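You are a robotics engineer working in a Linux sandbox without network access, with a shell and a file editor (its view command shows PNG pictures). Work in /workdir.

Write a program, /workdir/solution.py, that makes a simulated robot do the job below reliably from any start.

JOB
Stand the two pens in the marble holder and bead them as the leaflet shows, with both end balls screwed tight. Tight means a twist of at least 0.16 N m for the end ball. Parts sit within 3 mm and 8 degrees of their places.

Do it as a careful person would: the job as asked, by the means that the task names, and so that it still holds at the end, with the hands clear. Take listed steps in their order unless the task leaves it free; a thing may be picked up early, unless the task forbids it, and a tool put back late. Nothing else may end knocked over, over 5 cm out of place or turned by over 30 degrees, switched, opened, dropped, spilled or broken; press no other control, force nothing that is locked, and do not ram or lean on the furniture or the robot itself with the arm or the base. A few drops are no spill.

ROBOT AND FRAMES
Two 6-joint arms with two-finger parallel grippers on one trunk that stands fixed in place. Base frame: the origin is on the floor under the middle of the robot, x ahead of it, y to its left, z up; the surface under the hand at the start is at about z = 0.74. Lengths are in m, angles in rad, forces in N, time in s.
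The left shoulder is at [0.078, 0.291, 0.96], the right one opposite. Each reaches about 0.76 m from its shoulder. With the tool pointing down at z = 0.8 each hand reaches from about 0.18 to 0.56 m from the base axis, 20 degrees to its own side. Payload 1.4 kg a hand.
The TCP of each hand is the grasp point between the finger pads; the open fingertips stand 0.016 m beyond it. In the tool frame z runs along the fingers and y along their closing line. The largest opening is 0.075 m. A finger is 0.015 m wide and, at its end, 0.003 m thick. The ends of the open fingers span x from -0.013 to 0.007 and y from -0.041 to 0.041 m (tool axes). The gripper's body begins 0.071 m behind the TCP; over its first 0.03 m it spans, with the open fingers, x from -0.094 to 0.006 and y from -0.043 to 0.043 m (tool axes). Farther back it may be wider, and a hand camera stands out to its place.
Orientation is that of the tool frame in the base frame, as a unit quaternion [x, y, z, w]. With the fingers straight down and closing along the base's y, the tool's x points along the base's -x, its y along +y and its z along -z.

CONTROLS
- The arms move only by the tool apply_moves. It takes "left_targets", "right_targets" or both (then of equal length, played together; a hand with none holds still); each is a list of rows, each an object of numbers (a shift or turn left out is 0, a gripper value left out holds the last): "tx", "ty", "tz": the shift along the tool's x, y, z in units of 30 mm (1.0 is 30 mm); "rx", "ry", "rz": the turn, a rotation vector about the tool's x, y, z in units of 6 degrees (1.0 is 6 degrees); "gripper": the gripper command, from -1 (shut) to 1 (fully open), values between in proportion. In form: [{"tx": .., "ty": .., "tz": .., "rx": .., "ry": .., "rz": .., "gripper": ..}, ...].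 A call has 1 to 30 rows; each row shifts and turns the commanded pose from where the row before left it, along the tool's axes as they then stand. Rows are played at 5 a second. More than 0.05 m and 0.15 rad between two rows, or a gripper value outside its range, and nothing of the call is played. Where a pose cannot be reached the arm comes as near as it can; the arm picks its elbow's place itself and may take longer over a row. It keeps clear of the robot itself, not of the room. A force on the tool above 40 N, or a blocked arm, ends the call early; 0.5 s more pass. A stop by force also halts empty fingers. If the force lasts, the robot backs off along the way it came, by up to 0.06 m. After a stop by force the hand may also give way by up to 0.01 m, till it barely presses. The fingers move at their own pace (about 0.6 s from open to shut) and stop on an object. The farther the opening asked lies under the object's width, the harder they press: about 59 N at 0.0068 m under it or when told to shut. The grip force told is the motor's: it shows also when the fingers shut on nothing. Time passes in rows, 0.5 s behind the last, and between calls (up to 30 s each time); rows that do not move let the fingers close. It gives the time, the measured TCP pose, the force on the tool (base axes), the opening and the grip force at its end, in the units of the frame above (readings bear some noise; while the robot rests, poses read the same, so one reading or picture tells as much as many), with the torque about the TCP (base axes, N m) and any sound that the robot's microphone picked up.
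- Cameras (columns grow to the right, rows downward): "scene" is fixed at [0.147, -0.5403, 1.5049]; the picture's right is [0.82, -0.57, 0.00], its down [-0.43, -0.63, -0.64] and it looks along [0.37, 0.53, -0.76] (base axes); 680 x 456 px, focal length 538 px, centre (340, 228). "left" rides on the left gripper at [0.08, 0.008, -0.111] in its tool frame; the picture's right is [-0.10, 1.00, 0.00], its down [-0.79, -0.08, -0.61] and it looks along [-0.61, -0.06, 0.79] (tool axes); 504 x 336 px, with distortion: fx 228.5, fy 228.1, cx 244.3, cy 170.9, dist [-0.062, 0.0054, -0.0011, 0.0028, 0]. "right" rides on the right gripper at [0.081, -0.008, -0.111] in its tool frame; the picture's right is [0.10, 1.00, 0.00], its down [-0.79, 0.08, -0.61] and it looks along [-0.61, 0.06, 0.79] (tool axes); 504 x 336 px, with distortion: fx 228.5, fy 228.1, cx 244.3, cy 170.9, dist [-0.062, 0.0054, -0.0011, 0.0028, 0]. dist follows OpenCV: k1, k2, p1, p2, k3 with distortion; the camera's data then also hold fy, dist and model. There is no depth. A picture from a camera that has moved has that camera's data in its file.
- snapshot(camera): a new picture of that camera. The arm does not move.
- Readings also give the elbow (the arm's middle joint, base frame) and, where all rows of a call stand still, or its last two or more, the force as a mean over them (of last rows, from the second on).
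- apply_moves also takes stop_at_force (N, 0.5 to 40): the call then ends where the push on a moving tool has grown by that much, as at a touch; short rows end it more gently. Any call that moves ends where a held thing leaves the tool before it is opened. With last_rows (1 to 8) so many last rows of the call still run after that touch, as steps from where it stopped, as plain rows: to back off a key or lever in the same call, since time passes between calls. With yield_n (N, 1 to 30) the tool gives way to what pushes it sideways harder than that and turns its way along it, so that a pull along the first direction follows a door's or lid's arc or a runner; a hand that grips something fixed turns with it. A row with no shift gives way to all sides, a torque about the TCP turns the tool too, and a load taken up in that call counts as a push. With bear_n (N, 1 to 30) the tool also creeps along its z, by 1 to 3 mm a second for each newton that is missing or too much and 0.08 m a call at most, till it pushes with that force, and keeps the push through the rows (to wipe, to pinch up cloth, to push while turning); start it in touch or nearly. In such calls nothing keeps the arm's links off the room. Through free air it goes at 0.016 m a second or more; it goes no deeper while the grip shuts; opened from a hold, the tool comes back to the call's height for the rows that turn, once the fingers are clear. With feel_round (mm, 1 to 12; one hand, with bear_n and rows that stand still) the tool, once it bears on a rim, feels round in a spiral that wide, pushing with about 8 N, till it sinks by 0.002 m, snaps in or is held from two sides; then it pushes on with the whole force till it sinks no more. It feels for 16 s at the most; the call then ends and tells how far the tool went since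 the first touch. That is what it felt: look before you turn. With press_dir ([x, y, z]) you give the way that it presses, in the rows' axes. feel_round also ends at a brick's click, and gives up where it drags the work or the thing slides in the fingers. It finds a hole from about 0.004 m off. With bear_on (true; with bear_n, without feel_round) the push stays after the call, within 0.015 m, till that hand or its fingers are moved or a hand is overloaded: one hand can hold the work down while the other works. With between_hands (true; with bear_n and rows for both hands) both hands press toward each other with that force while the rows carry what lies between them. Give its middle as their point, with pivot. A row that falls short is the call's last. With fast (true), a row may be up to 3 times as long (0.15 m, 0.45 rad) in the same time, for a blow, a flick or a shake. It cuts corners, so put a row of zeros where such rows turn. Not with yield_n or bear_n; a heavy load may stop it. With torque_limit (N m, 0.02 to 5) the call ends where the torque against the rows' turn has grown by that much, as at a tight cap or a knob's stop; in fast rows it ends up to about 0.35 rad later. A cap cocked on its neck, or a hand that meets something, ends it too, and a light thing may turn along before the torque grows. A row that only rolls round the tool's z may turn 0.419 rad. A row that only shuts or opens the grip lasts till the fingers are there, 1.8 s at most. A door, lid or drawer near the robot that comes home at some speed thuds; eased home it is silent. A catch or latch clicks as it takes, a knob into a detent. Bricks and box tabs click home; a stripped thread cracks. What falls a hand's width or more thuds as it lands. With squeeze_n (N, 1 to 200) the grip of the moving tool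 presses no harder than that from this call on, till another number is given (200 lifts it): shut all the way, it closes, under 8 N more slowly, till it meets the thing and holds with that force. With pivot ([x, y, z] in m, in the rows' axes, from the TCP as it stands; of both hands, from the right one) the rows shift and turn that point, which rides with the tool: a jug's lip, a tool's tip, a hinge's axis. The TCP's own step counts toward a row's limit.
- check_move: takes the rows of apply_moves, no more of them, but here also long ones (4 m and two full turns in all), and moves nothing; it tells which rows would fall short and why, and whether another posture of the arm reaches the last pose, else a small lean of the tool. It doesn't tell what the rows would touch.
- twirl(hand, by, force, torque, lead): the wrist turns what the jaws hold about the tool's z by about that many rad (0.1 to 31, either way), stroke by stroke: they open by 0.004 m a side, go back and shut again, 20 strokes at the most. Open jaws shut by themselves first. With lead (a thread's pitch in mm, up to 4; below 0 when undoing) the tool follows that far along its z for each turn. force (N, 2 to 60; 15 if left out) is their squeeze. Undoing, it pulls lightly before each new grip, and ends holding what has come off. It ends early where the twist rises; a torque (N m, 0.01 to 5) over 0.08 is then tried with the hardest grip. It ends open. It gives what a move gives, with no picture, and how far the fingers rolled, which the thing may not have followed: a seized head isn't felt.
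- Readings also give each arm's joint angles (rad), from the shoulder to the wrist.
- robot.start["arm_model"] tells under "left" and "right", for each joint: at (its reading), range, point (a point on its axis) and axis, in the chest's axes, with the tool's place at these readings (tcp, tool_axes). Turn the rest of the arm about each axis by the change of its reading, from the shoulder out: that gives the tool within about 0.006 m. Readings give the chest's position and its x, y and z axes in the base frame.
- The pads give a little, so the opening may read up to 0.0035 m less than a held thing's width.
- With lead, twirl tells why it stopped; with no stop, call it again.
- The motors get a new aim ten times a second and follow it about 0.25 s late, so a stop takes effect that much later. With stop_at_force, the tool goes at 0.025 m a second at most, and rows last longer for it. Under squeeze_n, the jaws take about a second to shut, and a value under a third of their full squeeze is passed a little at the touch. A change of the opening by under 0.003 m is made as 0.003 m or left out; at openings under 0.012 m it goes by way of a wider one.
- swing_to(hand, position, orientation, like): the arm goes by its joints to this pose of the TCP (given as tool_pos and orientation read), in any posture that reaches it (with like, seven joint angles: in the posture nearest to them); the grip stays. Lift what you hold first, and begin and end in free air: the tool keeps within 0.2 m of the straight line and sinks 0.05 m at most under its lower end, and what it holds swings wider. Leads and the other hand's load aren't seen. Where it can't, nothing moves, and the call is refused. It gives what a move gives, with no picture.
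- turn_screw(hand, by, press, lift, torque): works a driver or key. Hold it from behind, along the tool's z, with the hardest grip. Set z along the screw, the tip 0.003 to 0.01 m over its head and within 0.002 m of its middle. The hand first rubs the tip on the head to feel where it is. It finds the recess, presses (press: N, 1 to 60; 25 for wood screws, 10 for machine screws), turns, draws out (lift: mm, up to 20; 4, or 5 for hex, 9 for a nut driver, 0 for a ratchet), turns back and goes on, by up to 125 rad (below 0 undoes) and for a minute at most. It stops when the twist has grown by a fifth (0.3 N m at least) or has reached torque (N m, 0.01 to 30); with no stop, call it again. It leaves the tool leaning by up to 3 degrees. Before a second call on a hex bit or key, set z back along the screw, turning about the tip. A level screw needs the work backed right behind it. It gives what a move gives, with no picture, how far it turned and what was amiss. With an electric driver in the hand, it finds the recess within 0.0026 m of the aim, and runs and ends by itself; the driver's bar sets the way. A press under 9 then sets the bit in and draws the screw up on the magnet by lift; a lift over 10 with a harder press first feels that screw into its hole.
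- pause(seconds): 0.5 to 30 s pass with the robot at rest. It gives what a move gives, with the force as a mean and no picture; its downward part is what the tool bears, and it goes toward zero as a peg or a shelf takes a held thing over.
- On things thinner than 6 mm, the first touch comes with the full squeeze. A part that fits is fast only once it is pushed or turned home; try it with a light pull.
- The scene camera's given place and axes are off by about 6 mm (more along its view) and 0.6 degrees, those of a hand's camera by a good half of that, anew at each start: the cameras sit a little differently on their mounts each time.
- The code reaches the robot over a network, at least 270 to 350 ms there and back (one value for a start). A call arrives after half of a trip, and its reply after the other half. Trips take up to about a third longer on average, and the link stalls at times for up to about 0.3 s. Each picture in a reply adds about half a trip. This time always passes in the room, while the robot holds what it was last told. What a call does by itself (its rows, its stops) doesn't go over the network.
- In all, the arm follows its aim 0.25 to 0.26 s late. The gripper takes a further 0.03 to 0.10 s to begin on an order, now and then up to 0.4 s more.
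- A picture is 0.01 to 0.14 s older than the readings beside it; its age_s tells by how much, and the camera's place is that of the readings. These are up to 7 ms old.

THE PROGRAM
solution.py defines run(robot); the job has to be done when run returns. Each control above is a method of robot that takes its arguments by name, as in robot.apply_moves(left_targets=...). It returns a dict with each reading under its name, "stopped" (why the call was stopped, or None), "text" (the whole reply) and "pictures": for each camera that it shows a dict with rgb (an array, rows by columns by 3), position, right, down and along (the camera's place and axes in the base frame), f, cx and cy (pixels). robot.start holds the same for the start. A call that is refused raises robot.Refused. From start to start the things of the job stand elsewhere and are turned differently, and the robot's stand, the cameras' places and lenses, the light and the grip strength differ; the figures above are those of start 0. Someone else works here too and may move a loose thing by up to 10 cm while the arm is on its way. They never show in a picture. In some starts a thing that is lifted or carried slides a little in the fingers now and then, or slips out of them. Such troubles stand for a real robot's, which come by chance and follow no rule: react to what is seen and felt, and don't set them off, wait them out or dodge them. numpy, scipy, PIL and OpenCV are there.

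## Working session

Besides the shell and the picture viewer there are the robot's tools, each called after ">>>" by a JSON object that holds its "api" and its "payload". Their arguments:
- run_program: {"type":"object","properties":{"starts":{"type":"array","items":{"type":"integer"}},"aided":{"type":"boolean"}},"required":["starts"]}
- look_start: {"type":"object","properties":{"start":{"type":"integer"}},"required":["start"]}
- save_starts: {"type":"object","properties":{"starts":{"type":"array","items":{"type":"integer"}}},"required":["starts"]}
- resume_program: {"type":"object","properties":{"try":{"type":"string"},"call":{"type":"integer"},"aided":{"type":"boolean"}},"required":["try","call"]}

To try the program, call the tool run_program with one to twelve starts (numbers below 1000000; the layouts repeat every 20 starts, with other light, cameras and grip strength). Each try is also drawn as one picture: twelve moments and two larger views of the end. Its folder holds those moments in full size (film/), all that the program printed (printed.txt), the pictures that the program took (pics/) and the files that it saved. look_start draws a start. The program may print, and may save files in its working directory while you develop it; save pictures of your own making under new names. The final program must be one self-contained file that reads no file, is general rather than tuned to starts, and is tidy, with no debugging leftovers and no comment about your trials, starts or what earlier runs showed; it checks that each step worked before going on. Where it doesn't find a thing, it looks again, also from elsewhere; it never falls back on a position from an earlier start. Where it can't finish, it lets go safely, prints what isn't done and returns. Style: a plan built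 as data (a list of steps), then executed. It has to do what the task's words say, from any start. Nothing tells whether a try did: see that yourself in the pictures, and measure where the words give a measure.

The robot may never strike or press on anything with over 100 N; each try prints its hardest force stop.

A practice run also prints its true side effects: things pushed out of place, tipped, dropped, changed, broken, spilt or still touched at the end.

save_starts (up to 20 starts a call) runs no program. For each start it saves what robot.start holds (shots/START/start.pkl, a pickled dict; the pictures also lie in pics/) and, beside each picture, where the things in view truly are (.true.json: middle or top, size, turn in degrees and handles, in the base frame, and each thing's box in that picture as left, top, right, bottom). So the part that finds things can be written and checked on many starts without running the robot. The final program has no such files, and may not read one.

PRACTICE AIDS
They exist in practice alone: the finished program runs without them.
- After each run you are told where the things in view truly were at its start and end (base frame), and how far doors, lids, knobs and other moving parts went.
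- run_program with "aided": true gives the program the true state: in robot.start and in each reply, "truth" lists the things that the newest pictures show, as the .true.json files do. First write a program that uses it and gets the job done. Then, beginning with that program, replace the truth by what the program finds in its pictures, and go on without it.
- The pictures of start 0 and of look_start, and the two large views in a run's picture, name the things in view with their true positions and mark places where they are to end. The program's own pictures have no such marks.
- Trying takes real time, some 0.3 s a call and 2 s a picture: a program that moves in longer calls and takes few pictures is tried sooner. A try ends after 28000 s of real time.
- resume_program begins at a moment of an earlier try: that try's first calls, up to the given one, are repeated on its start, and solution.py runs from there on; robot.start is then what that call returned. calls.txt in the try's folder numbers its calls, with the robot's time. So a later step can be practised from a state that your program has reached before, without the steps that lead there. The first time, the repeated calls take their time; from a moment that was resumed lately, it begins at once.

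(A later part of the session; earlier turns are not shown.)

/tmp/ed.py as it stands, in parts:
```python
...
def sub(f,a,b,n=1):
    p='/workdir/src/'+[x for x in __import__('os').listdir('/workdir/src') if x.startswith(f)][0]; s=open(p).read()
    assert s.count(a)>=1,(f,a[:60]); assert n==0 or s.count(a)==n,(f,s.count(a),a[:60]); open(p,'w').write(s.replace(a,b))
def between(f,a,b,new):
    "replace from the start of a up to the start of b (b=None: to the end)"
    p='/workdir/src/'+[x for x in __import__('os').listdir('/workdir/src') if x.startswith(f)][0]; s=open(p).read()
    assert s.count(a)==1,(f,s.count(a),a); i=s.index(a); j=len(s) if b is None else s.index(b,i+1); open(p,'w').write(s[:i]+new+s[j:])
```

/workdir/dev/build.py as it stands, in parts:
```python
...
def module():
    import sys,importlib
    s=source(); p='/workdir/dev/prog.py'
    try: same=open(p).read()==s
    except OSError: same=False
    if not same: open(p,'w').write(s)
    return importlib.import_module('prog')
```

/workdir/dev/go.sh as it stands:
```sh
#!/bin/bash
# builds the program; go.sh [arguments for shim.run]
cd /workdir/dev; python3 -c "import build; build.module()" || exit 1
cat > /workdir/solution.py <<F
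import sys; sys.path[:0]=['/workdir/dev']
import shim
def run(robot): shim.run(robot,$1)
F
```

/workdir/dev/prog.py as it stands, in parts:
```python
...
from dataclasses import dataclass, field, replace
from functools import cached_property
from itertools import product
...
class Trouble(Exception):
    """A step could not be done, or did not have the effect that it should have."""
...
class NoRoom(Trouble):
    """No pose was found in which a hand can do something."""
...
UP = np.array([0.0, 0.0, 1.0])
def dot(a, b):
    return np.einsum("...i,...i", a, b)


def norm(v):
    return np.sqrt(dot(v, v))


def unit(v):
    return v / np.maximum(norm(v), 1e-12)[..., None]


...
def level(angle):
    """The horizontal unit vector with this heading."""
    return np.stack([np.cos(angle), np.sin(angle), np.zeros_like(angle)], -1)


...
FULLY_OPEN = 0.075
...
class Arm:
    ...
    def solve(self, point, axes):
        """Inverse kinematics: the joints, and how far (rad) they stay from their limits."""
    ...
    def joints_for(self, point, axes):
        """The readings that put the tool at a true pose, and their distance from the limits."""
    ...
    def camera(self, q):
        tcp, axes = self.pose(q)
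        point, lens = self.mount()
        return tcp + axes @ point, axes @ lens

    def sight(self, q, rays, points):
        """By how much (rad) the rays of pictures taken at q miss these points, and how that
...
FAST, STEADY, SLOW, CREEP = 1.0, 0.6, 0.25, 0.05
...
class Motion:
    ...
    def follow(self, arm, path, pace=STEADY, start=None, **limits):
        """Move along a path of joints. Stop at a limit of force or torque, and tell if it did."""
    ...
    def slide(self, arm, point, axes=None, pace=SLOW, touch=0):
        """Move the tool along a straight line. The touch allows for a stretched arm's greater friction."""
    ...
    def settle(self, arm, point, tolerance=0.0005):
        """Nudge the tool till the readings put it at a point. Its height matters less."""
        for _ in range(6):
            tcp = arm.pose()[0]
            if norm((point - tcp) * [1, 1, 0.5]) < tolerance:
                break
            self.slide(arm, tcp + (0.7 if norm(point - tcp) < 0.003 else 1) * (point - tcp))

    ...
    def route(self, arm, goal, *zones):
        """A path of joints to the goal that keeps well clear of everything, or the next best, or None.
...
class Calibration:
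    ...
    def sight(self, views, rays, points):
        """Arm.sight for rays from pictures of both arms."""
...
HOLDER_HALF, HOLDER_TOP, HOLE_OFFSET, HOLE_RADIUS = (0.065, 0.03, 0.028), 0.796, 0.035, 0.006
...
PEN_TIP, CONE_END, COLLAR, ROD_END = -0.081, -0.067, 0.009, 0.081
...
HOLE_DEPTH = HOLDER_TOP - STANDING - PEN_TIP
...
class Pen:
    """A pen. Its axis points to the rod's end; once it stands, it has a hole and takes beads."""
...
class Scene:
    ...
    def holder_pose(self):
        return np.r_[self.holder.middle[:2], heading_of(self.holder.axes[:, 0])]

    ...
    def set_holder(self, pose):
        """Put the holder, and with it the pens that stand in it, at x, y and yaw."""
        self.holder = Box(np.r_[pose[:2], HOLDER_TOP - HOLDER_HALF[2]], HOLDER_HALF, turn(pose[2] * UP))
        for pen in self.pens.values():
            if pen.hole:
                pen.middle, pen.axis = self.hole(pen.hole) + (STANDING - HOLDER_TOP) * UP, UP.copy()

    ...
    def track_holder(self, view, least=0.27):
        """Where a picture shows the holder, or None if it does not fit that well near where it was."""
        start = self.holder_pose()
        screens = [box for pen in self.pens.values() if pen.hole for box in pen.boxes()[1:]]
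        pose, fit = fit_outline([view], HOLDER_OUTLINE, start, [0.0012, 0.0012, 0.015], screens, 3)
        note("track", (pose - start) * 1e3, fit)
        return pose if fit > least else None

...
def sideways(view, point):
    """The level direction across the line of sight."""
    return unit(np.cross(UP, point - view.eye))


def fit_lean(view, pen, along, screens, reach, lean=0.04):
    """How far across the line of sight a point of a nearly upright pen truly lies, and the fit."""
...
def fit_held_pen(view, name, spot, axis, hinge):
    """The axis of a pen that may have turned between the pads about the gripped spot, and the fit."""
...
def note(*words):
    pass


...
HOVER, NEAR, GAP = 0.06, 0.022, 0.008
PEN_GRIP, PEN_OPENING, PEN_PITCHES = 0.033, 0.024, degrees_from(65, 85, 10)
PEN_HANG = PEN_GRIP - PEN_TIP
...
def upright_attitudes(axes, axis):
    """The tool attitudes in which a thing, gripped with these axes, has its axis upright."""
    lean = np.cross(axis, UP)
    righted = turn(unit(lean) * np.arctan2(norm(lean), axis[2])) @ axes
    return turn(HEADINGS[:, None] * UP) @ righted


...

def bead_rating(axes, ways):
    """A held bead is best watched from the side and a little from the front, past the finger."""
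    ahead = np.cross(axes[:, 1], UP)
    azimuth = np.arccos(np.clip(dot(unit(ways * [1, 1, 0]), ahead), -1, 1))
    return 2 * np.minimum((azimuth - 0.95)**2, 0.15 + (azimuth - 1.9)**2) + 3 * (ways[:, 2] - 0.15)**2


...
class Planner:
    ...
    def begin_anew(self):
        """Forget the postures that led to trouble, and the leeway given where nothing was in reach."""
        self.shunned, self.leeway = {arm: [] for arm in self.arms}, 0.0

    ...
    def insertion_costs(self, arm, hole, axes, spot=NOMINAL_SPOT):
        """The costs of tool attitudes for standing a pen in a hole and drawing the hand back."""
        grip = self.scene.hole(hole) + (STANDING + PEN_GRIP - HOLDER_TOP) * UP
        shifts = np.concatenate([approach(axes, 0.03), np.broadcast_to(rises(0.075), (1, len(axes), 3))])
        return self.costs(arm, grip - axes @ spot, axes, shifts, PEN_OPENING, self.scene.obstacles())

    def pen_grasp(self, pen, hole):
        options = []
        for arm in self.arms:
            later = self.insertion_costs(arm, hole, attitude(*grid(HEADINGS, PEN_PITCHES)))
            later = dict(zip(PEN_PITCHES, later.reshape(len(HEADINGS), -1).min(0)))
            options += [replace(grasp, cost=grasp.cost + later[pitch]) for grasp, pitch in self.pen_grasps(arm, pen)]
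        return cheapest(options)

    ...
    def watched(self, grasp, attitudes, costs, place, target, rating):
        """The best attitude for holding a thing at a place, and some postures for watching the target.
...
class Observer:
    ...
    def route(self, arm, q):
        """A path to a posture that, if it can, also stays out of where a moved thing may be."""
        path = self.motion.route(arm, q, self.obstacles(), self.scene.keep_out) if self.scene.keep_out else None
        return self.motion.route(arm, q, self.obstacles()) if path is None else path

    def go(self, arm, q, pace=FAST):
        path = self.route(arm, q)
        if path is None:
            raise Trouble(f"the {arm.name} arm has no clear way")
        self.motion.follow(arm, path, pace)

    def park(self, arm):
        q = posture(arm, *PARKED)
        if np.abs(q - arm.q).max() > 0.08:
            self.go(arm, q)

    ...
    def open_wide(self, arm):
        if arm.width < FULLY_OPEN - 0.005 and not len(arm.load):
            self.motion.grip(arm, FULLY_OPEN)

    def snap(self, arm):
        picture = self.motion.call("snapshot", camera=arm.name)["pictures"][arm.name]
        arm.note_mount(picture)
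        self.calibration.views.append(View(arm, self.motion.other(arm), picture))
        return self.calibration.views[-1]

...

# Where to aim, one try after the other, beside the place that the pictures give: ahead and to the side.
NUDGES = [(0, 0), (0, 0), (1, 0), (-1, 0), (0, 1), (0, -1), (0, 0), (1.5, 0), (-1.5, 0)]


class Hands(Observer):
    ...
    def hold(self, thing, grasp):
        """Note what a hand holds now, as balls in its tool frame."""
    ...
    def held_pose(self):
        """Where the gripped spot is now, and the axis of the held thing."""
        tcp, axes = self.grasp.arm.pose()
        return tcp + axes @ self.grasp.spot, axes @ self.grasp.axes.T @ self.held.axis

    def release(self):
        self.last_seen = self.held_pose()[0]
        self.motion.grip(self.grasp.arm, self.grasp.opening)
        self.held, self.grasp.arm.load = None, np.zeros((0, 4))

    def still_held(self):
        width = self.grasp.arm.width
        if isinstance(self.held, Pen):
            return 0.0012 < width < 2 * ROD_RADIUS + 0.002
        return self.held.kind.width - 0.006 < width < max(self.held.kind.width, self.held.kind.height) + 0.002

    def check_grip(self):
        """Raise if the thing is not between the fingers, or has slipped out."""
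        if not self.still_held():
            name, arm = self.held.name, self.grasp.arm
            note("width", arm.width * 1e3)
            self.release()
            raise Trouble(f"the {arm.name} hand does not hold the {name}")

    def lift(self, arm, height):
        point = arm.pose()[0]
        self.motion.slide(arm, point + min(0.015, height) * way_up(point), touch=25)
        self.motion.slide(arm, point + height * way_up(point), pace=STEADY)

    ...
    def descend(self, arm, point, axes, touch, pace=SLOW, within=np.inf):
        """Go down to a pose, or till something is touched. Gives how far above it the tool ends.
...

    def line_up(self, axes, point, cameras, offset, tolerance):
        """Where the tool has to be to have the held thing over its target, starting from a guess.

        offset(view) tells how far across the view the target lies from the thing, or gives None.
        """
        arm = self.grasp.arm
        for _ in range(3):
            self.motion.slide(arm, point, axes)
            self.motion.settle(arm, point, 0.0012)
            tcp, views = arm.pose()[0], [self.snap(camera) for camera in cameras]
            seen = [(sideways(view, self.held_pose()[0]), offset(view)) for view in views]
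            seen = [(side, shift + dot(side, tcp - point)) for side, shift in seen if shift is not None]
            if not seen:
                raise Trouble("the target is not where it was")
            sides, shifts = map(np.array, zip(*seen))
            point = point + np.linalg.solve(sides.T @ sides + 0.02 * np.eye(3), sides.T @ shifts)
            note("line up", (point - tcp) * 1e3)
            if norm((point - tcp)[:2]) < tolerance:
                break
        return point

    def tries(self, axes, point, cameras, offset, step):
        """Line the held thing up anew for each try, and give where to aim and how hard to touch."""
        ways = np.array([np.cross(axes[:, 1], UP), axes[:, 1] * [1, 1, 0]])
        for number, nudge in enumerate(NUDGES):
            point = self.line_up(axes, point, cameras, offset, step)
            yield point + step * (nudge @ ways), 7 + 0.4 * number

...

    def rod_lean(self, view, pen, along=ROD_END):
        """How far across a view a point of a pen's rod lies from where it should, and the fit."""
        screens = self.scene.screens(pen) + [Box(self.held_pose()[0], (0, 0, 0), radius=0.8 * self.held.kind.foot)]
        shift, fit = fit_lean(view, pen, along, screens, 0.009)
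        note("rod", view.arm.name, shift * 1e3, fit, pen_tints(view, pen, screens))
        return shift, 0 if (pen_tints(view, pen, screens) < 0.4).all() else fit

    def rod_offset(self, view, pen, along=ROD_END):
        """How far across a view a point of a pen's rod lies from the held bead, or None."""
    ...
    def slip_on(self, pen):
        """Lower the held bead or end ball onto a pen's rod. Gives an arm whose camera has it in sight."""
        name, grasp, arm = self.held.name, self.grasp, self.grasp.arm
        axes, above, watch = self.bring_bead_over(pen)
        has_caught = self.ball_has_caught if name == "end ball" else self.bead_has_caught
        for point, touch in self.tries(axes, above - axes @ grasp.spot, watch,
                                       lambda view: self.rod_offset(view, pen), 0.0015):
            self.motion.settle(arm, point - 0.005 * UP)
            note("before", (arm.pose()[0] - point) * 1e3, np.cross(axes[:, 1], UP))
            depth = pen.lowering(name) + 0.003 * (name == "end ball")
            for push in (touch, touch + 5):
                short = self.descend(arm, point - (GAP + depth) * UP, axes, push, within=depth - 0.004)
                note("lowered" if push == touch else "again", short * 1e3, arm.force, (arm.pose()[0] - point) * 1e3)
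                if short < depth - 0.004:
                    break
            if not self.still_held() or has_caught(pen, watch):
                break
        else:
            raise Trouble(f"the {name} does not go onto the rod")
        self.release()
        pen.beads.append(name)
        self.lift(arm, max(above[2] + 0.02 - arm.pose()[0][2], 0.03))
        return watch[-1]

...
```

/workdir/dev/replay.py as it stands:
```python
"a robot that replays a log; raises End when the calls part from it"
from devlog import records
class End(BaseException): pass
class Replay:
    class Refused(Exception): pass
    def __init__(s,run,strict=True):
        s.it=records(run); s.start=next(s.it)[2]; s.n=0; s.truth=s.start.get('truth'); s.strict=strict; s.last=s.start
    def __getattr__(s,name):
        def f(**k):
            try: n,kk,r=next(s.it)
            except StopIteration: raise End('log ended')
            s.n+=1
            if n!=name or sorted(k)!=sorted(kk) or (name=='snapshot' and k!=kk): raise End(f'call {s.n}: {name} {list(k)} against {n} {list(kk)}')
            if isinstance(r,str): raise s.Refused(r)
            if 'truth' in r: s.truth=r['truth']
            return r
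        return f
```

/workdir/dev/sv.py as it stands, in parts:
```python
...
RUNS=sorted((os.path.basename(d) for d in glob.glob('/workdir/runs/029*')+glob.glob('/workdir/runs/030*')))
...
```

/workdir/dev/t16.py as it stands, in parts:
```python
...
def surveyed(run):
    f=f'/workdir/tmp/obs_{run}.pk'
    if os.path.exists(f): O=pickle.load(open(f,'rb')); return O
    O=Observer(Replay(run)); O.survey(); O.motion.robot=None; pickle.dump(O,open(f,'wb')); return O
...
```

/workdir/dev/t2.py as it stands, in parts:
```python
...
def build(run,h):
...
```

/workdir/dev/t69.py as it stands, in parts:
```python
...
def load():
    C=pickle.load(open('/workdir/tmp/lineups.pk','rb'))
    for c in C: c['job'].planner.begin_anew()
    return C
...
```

View /workdir/tmp/a.png

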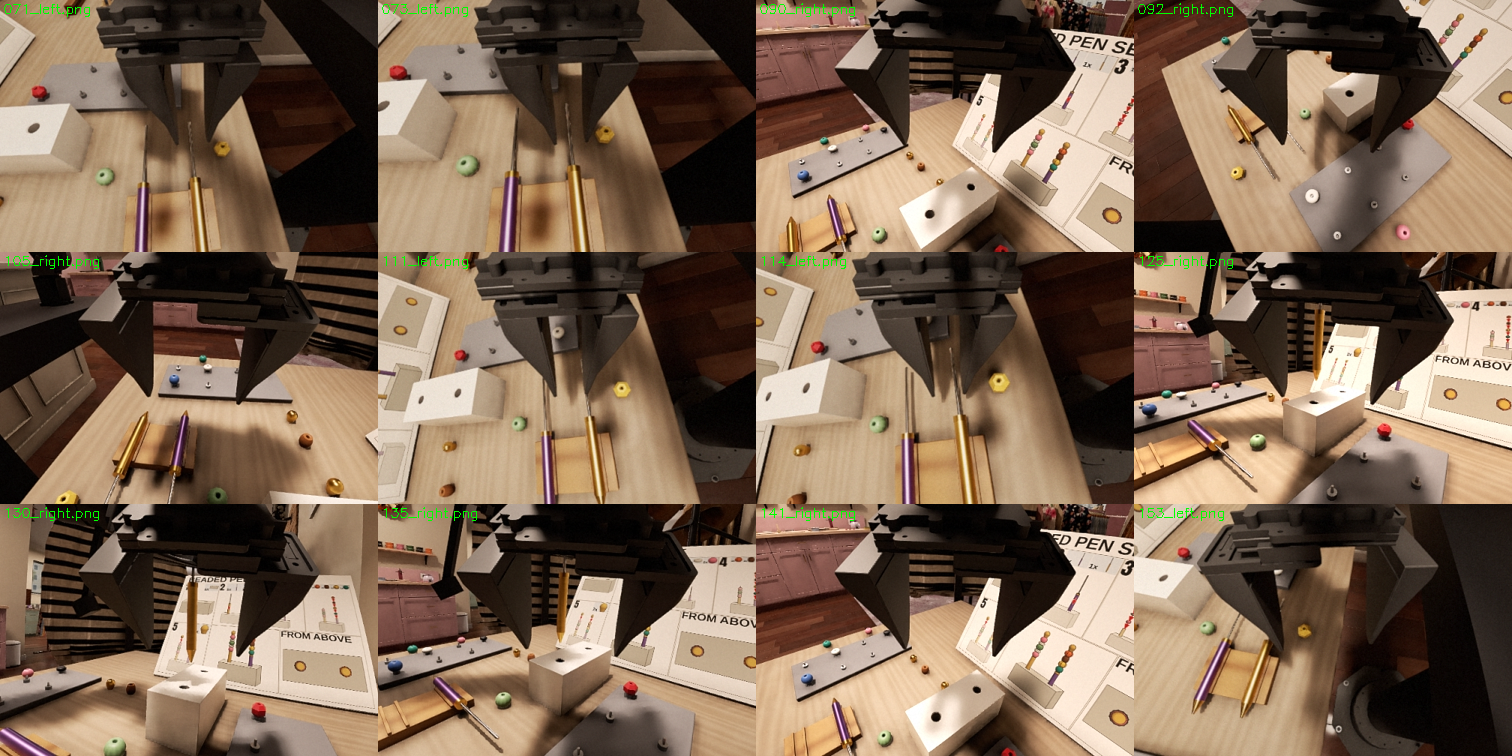

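```bash
cd /workdir/dev; cp -r ../src ../tmp/src_054; python3 - <<'E'
from ed import *
between('p7','    def line_up(self','    def rod_lean(self','''    def bearings(self, cameras, offset):
        """What each camera tells of where the tool has to be: a level direction, and how far along that.

        offset(view) tells how far across the view the target lies from the held thing, or gives None.
        """
        tcp, views = self.grasp.arm.pose()[0], [self.snap(camera) for camera in cameras]
        seen = [(sideways(view, self.held_pose()[0]), offset(view)) for view in views]
        return [(side, shift + dot(side, tcp)) for side, shift in seen if shift is not None]

    def line_up(self, axes, point, cameras, offset, tolerance, earlier=()):
        """Where the tool has to be to have the held thing over its target, from a guess and earlier bearings."""
        arm = self.grasp.arm
        for _ in range(3):
            self.motion.slide(arm, point, axes)
            self.motion.settle(arm, point, 0.0012)
            seen = self.bearings(cameras, offset)
            if not seen:
                raise Trouble("the target is not where it was")
            sides, reaches = map(np.array, zip(*seen, *earlier))
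            point = point + np.linalg.solve(sides.T @ sides + 0.02 * np.eye(3), sides.T @ (reaches - sides @ point))
            note("line up", (point - arm.pose()[0]) * 1e3)
            if norm((point - arm.pose()[0])[:2]) < tolerance:
                break
        return point

    def post(self, arm, posts):
        """Bring a watching hand to the first of these postures to which it has a way. Tells if there was one."""
        for post in posts:
            path = self.route(arm, post)
            if path is not None:
                with suppress(FallsShort):
                    self.motion.follow(arm, path, FAST)
                self.open_wide(arm)
                return True
        note("NO POST")
        return False

    def take_positions(self, target, axes, posts):
        """Bring the held thing high over its target and post the other hand. Gives the cameras to use."""
        arm, other = self.grasp.arm, self.motion.other(self.grasp.arm)
        self.park(other)
        self.go(arm, arm.joints_for(target - axes @ self.grasp.spot, axes)[0], STEADY)
        self.check_grip()
        return [arm, other] if self.post(other, posts) else [arm]

    def watch_pen(self, side, attitudes, costs, rating):
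        hole = self.scene.hole(side)
        return self.planner.watched(self.grasp, attitudes, costs, hole + (PEN_HANG + GAP) * UP, hole + 0.03 * UP, rating)

    def bring_pen_over(self, side):
        """Hold the pen upright over a hole, whichever way it has turned in the fingers, with the other hand watching."""
        arm, other = self.grasp.arm, self.motion.other(self.grasp.arm)
        for tolerance in (0.05, 0.08, 0.11):
            attitudes = upright_attitudes(self.grasp.axes, self.held.axis)
            load, arm.load = arm.load, arm.load[:0]
            costs = self.planner.insertion_costs(arm, side, attitudes, self.grasp.spot)
            arm.load = load
            axes, posts = self.watch_pen(side, attitudes, costs, pen_rating)
            if other not in self.take_positions(self.scene.hole(side) + (PEN_HANG + 0.03) * UP, axes, posts):
                raise NoRoom(f"the {other.name} hand cannot watch the {self.held.name} pen")
            axis, fit = fit_held_pen(self.snap(other), self.held.name, *self.held_pose(), arm.pose()[1][:, 1])
            note("held pen", axis, fit)
            if fit < 0.2:
                raise Trouble(f"the {self.held.name} pen cannot be made out in the hand")
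            self.hold(replace(self.held, axis=axis), replace(self.grasp, axes=arm.pose()[1]))
            if axis[2] > np.cos(tolerance):
                return axes
        raise Trouble(f"the {self.held.name} pen keeps turning in the fingers")

    def hole_offset(self, view, side):
        """How far across a view a hole lies from the held pen's tip, or None."""
        spot, axis = self.held_pose()
        shift, fit = fit_lean(view, Pen(self.held.name, spot - PEN_GRIP * axis, axis), PEN_TIP, [], 0.014, 0.09)
        pose = self.scene.track_holder(view)
        note("pen", view.arm.name, shift * 1e3, fit)
        if pose is None or fit < 0.2:
            return None
        hole = np.r_[pose[:2], 0] + side * HOLE_OFFSET * level(pose[2])
        return dot(hole - spot + PEN_HANG * axis, sideways(view, spot)) - shift

    def aim_pen(self, side):
        """The tool's pose that has the pen's tip just over a hole, as the other hand sees it from two sides."""
        axes, other = self.bring_pen_over(side), self.motion.other(self.grasp.arm)
        hole, offset, first = self.scene.hole(side), partial(self.hole_offset, side=side), other.q
        posts = self.watch_pen(side, axes[None], [0], partial(crossing_rating, other.camera(first)[0] - hole))[1]
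        across = self.bearings([other], offset) if self.post(other, posts) else []
        self.post(other, [first])
        guess = hole + GAP * UP + PEN_HANG * self.held.axis - axes @ self.grasp.spot
        note("across", *[(s.round(2), round(1e3 * (r - dot(s, guess)), 1)) for s, r in across], unit(np.cross(UP, hole - other.camera(first)[0])))
        return self.line_up(axes, guess, [other], offset, 0.003, across), axes

    def insert_pen(self, side):
        """Stand the held pen in a hole. Gives an arm whose camera has it in sight."""
        scene, arm = self.scene, self.grasp.arm
        for nudge in PEN_NUDGES:
            point, axes = self.aim_pen(side)
            point, pen = point + nudge * axes[:, 1], self.held
            self.motion.settle(arm, point, 0.001)
            short = self.descend(arm, point - (GAP + HOLE_DEPTH) * pen.axis, axes, 10, within=HOLE_DEPTH - 0.004)
            note("inserted", short * 1e3, arm.force)
            if short < 0.015 or not self.still_held():
                break
            self.lift(arm, point[2] + 0.02 - arm.pose()[0][2])
        else:
            raise Trouble(f"the {pen.name} pen does not go into its hole")
        self.release()
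        scene.pens[pen.name] = Pen(pen.name, pen.middle, pen.axis, side)
        scene.set_holder(scene.holder_pose())
        self.motion.slide(arm, arm.pose()[0] - 0.035 * axes[:, 2])
        return self.motion.other(arm)

''')
sub('p7','''        for point, touch in self.tries(axes, above - axes @ grasp.spot, watch,
                                       lambda view: self.rod_offset(view, pen), 0.0015):
            self.motion.settle(arm, point - 0.005 * UP)
''','''        point, ways = above - axes @ grasp.spot, np.array([np.cross(axes[:, 1], UP), axes[:, 1] * [1, 1, 0]])
        for number, nudge in enumerate(BEAD_NUDGES):
            point = self.line_up(axes, point, watch, partial(self.rod_offset, pen=pen), 0.0015)
            aim, touch = point + nudge @ ways, 7 + 0.4 * number
            self.motion.settle(arm, aim - 0.005 * UP)
''',1)
sub('p7','short = self.descend(arm, point - (GAP + depth) * UP, axes, push, within=depth - 0.004)','short = self.descend(arm, aim - (GAP + depth) * UP, axes, push, within=depth - 0.004)',1)
sub('p7','''# Where to aim, one try after the other, beside the place that the pictures give: ahead and to the side.
NUDGES = [(0, 0), (0, 0), (1, 0), (-1, 0), (0, 1), (0, -1), (0, 0), (1.5, 0), (-1.5, 0)]
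''','''# Where to aim, one try after the other, beside the place that the pictures give: with a bead ahead and
# to the side, with a pen to the side.
BEAD_NUDGES = 0.0015 * np.array([(0, 0), (0, 0), (1, 0), (-1, 0), (0, 1), (0, -1), (0, 0), (1.5, 0), (-1.5, 0)])
PEN_NUDGES = (0, 0, 0.005, -0.005)
''',1)
sub('p1','from functools import cached_property','from functools import cached_property, partial',1)
sub('p5','''def bead_rating(axes, ways):''','''def crossing_rating(earlier, _axes, ways):
    """A second look at it is best taken at right angles to an earlier one."""
    return 6 * dot(unit(ways * [1, 1, 0]), unit(earlier * [1, 1, 0]))**2 + 3 * (ways[:, 2] - 0.45)**2


def bead_rating(axes, ways):''',1)
E
cat ed.py; cat > t117.py <<'E'
"angles between the two looks at a held pen, over the layouts"
from t16 import *
import prog; prog.note=lambda *a:None
from prog import *
for run in RUNS[int(sys.argv[1])::2]:
    O=surveyed(run); S=O.scene; P=O.planner; P.begin_anew(); t0=time.time(); out=[]
    left=1 if S.holder.axes[1,0]>0 else -1
    for n,h in(('gold',left),('purple',-left)):
        pen=S.pens[n]; g=P.pen_grasp(pen,h); del S.pens[n]
        arm=g.arm; other=O.motion.other(arm); at=upright_attitudes(g.axes,pen.axis); costs=P.insertion_costs(arm,h,at,g.spot); hole=S.hole(h)
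        along = np.linspace(PEN_TIP + 0.004, ROD_END, 14)[:, None] - PEN_GRIP
        arm.load = np.c_[g.spot + along * pen.axis @ g.axes, [0.006] * len(along)]; arm.width=0.002
        axes,posts=P.watched(g,at,costs,hole+(PEN_HANG+GAP)*UP,hole+.03*UP,pen_rating)
        w1=other.camera(posts[0])[0]-hole
        p2=P.watched(g,axes[None],[0],hole+(PEN_HANG+GAP)*UP,hole+.03*UP,partial(crossing_rating,w1))[1]
        w2=other.camera(p2[0])[0]-hole
        arm.q=arm.joints_for(hole+(PEN_HANG+.03)*UP-axes@g.spot,axes)[0]; other.q=posts[0]; other.width=FULLY_OPEN
        r=[O.route(other,q) is not None for q in p2]
        d=lambda a:round(float(np.degrees(a)))
        out.append('%s off%d ang%d el%d/%d d%.2f/%.2f %s'%(arm.name[0],d(np.arcsin(abs(unit(w1*[1,1,0])@np.cross(axes[:,1],UP)))),d(np.arccos(unit(w1*[1,1,0])@unit(w2*[1,1,0]))),d(np.arcsin(unit(w1)[2])),d(np.arcsin(unit(w2)[2])),norm(w1),norm(w2),''.join('ny'[x] for x in r)))
        arm.load=arm.load[:0]; arm.width=FULLY_OPEN
        pen.hole=h; S.pens[n]=pen; S.set_holder(S.holder_pose())
    print(int(run.split('start')[1])%20,' | '.join(out),'t%.1f'%(time.time()-t0),flush=True)
E
python3 -c "import build; build.module()"; (python3 t117.py 0 > ../tmp/o0.txt 2>&1 & python3 t117.py 1 > ../tmp/o1.txt 2>&1; wait); cat ../tmp/o0.txt ../tmp/o1.txt | sort -n
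```

```text
import sys
def sub(f,a,b,n=1):
    p='/workdir/src/'+[x for x in __import__('os').listdir('/workdir/src') if x.startswith(f)][0]; s=open(p).read()
    assert s.count(a)>=1,(f,a[:60]); assert n==0 or s.count(a)==n,(f,s.count(a),a[:60]); open(p,'w').write(s.replace(a,b))
def between(f,a,b,new):
    "replace from the start of a up to the start of b (b=None: to the end)"
    p='/workdir/src/'+[x for x in __import__('os').listdir('/workdir/src') if x.startswith(f)][0]; s=open(p).read()
    assert s.count(a)==1,(f,s.count(a),a); i=s.index(a); j=len(s) if b is None else s.index(b,i+1); open(p,'w').write(s[:i]+new+s[j:])
0 r off10 ang59 el22/20 d0.21/0.33 yyyy | r off6 ang69 el21/0 d0.24/0.32 yy t3.2
1 l off14 ang69 el22/0 d0.21/0.32 yyyy | l off14 ang65 el22/22 d0.21/0.19 yyyy t3.2
2 l off5 ang45 el22/11 d0.21/0.27 y | l off6 ang60 el31/11 d0.24/0.32 y t1.0
3 l off5 ang60 el22/9 d0.21/0.32 yyyy | r off15 ang65 el23/23 d0.21/0.19 yyyy t1.6
4 l off10 ang60 el23/14 d0.21/0.18 yyyy | l off10 ang46 el23/14 d0.21/0.21 yyy t1.3
5 l off12 ang60 el22/19 d0.21/0.33 yy | r off3 ang51 el12/10 d0.23/0.32 yyyy t1.1
6 l off4 ang65 el23/23 d0.21/0.19 yyyy | r off6 ang55 el31/-1 d0.24/0.32 yyyy t1.3
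7 l off4 ang90 el22/23 d0.21/0.19 yyyy | l off13 ang46 el22/15 d0.21/0.19 yyyy t1.2
8 l off11 ang60 el23/20 d0.21/0.33 yy | l off7 ang65 el31/13 d0.24/0.18 yyyy t1.4
9 l off13 ang100 el22/23 d0.21/0.19 yyyy | l off3 ang66 el14/32 d0.18/0.21 yy t1.5
10 l off11 ang59 el23/21 d0.21/0.33 y | l off15 ang76 el23/32 d0.21/0.24 yy t1.3
11 l off1 ang80 el22/22 d0.21/0.19 yyyy | l off1 ang60 el22/0 d0.21/0.32 yyy t2.6
12 l off0 ang90 el22/23 d0.21/0.19 yyyy | l off10 ang59 el22/20 d0.21/0.33 y t1.4
13 l off8 ang90 el22/23 d0.21/0.19 yyyy | l off13 ang60 el22/23 d0.21/0.19 yyyy t1.2
14 l off8 ang75 el23/14 d0.21/0.18 yyyy | l off8 ang85 el23/-1 d0.21/0.32 nyy t2.8
15 l off4 ang89 el31/23 d0.24/0.19 yyyy | l off8 ang80 el22/23 d0.21/0.19 yyyy t1.5
16 l off12 ang60 el22/0 d0.21/0.32 yyyy | l off3 ang56 el22/-1 d0.24/0.32 yyyy t1.9
17 l off12 ang75 el23/23 d0.21/0.19 y | l off2 ang45 el23/11 d0.21/0.27 yyyy t0.9
18 l off2 ang89 el22/23 d0.24/0.19 yyyy | l off3 ang56 el22/9 d0.24/0.32 y t1.7
19 r off14 ang60 el22/0 d0.21/0.32 yyyy | r off13 ang60 el22/0 d0.21/0.32 yyyy t1.9
```

```bash
cd /workdir/dev; python3 - <<'E'
from ed import *
sub('p5','''    """A second look at it is best taken at right angles to an earlier one."""
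    return 6 * dot(unit(ways * [1, 1, 0]), unit(earlier * [1, 1, 0]))**2 + 3 * (ways[:, 2] - 0.45)**2
''','''    """A second look at it is best taken at right angles to an earlier one, and has to show the holder's top."""
    return 5 * dot(unit(ways * [1, 1, 0]), unit(earlier * [1, 1, 0]))**2 + 25 * np.minimum(ways[:, 2] - 0.4, 0)**2
''',1)
E
python3 -c "import build; build.module()"; (python3 t117.py 0 > ../tmp/o0.txt 2>&1 & python3 t117.py 1 > ../tmp/o1.txt 2>&1; wait); cat ../tmp/o0.txt ../tmp/o1.txt | sort -n; ./go.sh "last=6"
```

```text
0 r off10 ang59 el22/20 d0.21/0.33 y | r off6 ang40 el21/29 d0.24/0.33 yyyy t1.3
1 l off14 ang59 el22/20 d0.21/0.33 y | l off14 ang65 el22/31 d0.21/0.21 yyy t1.4
2 l off5 ang45 el22/29 d0.21/0.33 yy | l off6 ang44 el31/30 d0.24/0.33 y t0.9
3 l off5 ang45 el22/29 d0.21/0.33 yy | r off15 ang66 el23/23 d0.21/0.21 yyyy t1.4
4 l off10 ang51 el23/31 d0.21/0.24 yyyy | l off10 ang45 el23/29 d0.21/0.33 y t1.3
5 l off12 ang59 el22/20 d0.21/0.33 yy | r off3 ang45 el12/20 d0.23/0.33 yyyy t1.1
6 l off4 ang50 el23/31 d0.21/0.21 yyyy | r off6 ang50 el31/21 d0.24/0.28 y t0.8
7 l off4 ang90 el22/32 d0.21/0.21 yyyy | l off13 ang60 el22/29 d0.21/0.33 yyyy t1.4
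8 l off11 ang60 el23/20 d0.21/0.33 y | l off7 ang60 el31/23 d0.24/0.19 yyyy t0.8
9 l off13 ang101 el22/32 d0.21/0.21 yyyy | l off3 ang66 el14/32 d0.18/0.21 yyy t1.5
10 l off11 ang59 el23/21 d0.21/0.33 y | l off15 ang76 el23/32 d0.21/0.24 y t1.2
11 l off1 ang80 el22/31 d0.21/0.21 yyyy | l off1 ang45 el22/29 d0.21/0.33 y t1.1
12 l off0 ang90 el22/32 d0.21/0.21 yyy | l off10 ang59 el22/20 d0.21/0.33 y t1.1
13 l off8 ang90 el22/32 d0.21/0.21 yyyy | l off13 ang61 el22/23 d0.21/0.21 yyyy t1.3
14 l off8 ang65 el23/31 d0.21/0.21 yyyy | l off8 ang59 el23/21 d0.21/0.33 y t1.2
15 l off4 ang90 el31/32 d0.24/0.21 yyyy | l off8 ang80 el22/31 d0.21/0.21 yyyy t1.6
16 l off12 ang45 el22/29 d0.21/0.33 y | l off3 ang45 el22/29 d0.24/0.33 yyyy t0.9
17 l off12 ang75 el23/32 d0.21/0.21 yyyy | l off2 ang45 el23/32 d0.21/0.21 yyyy t1.1
18 l off2 ang79 el22/31 d0.24/0.21 yyyy | l off3 ang45 el22/29 d0.24/0.33 y t1.3
19 r off14 ang45 el22/29 d0.21/0.33 yy | r off13 ang45 el22/29 d0.21/0.33 yy t0.8
```

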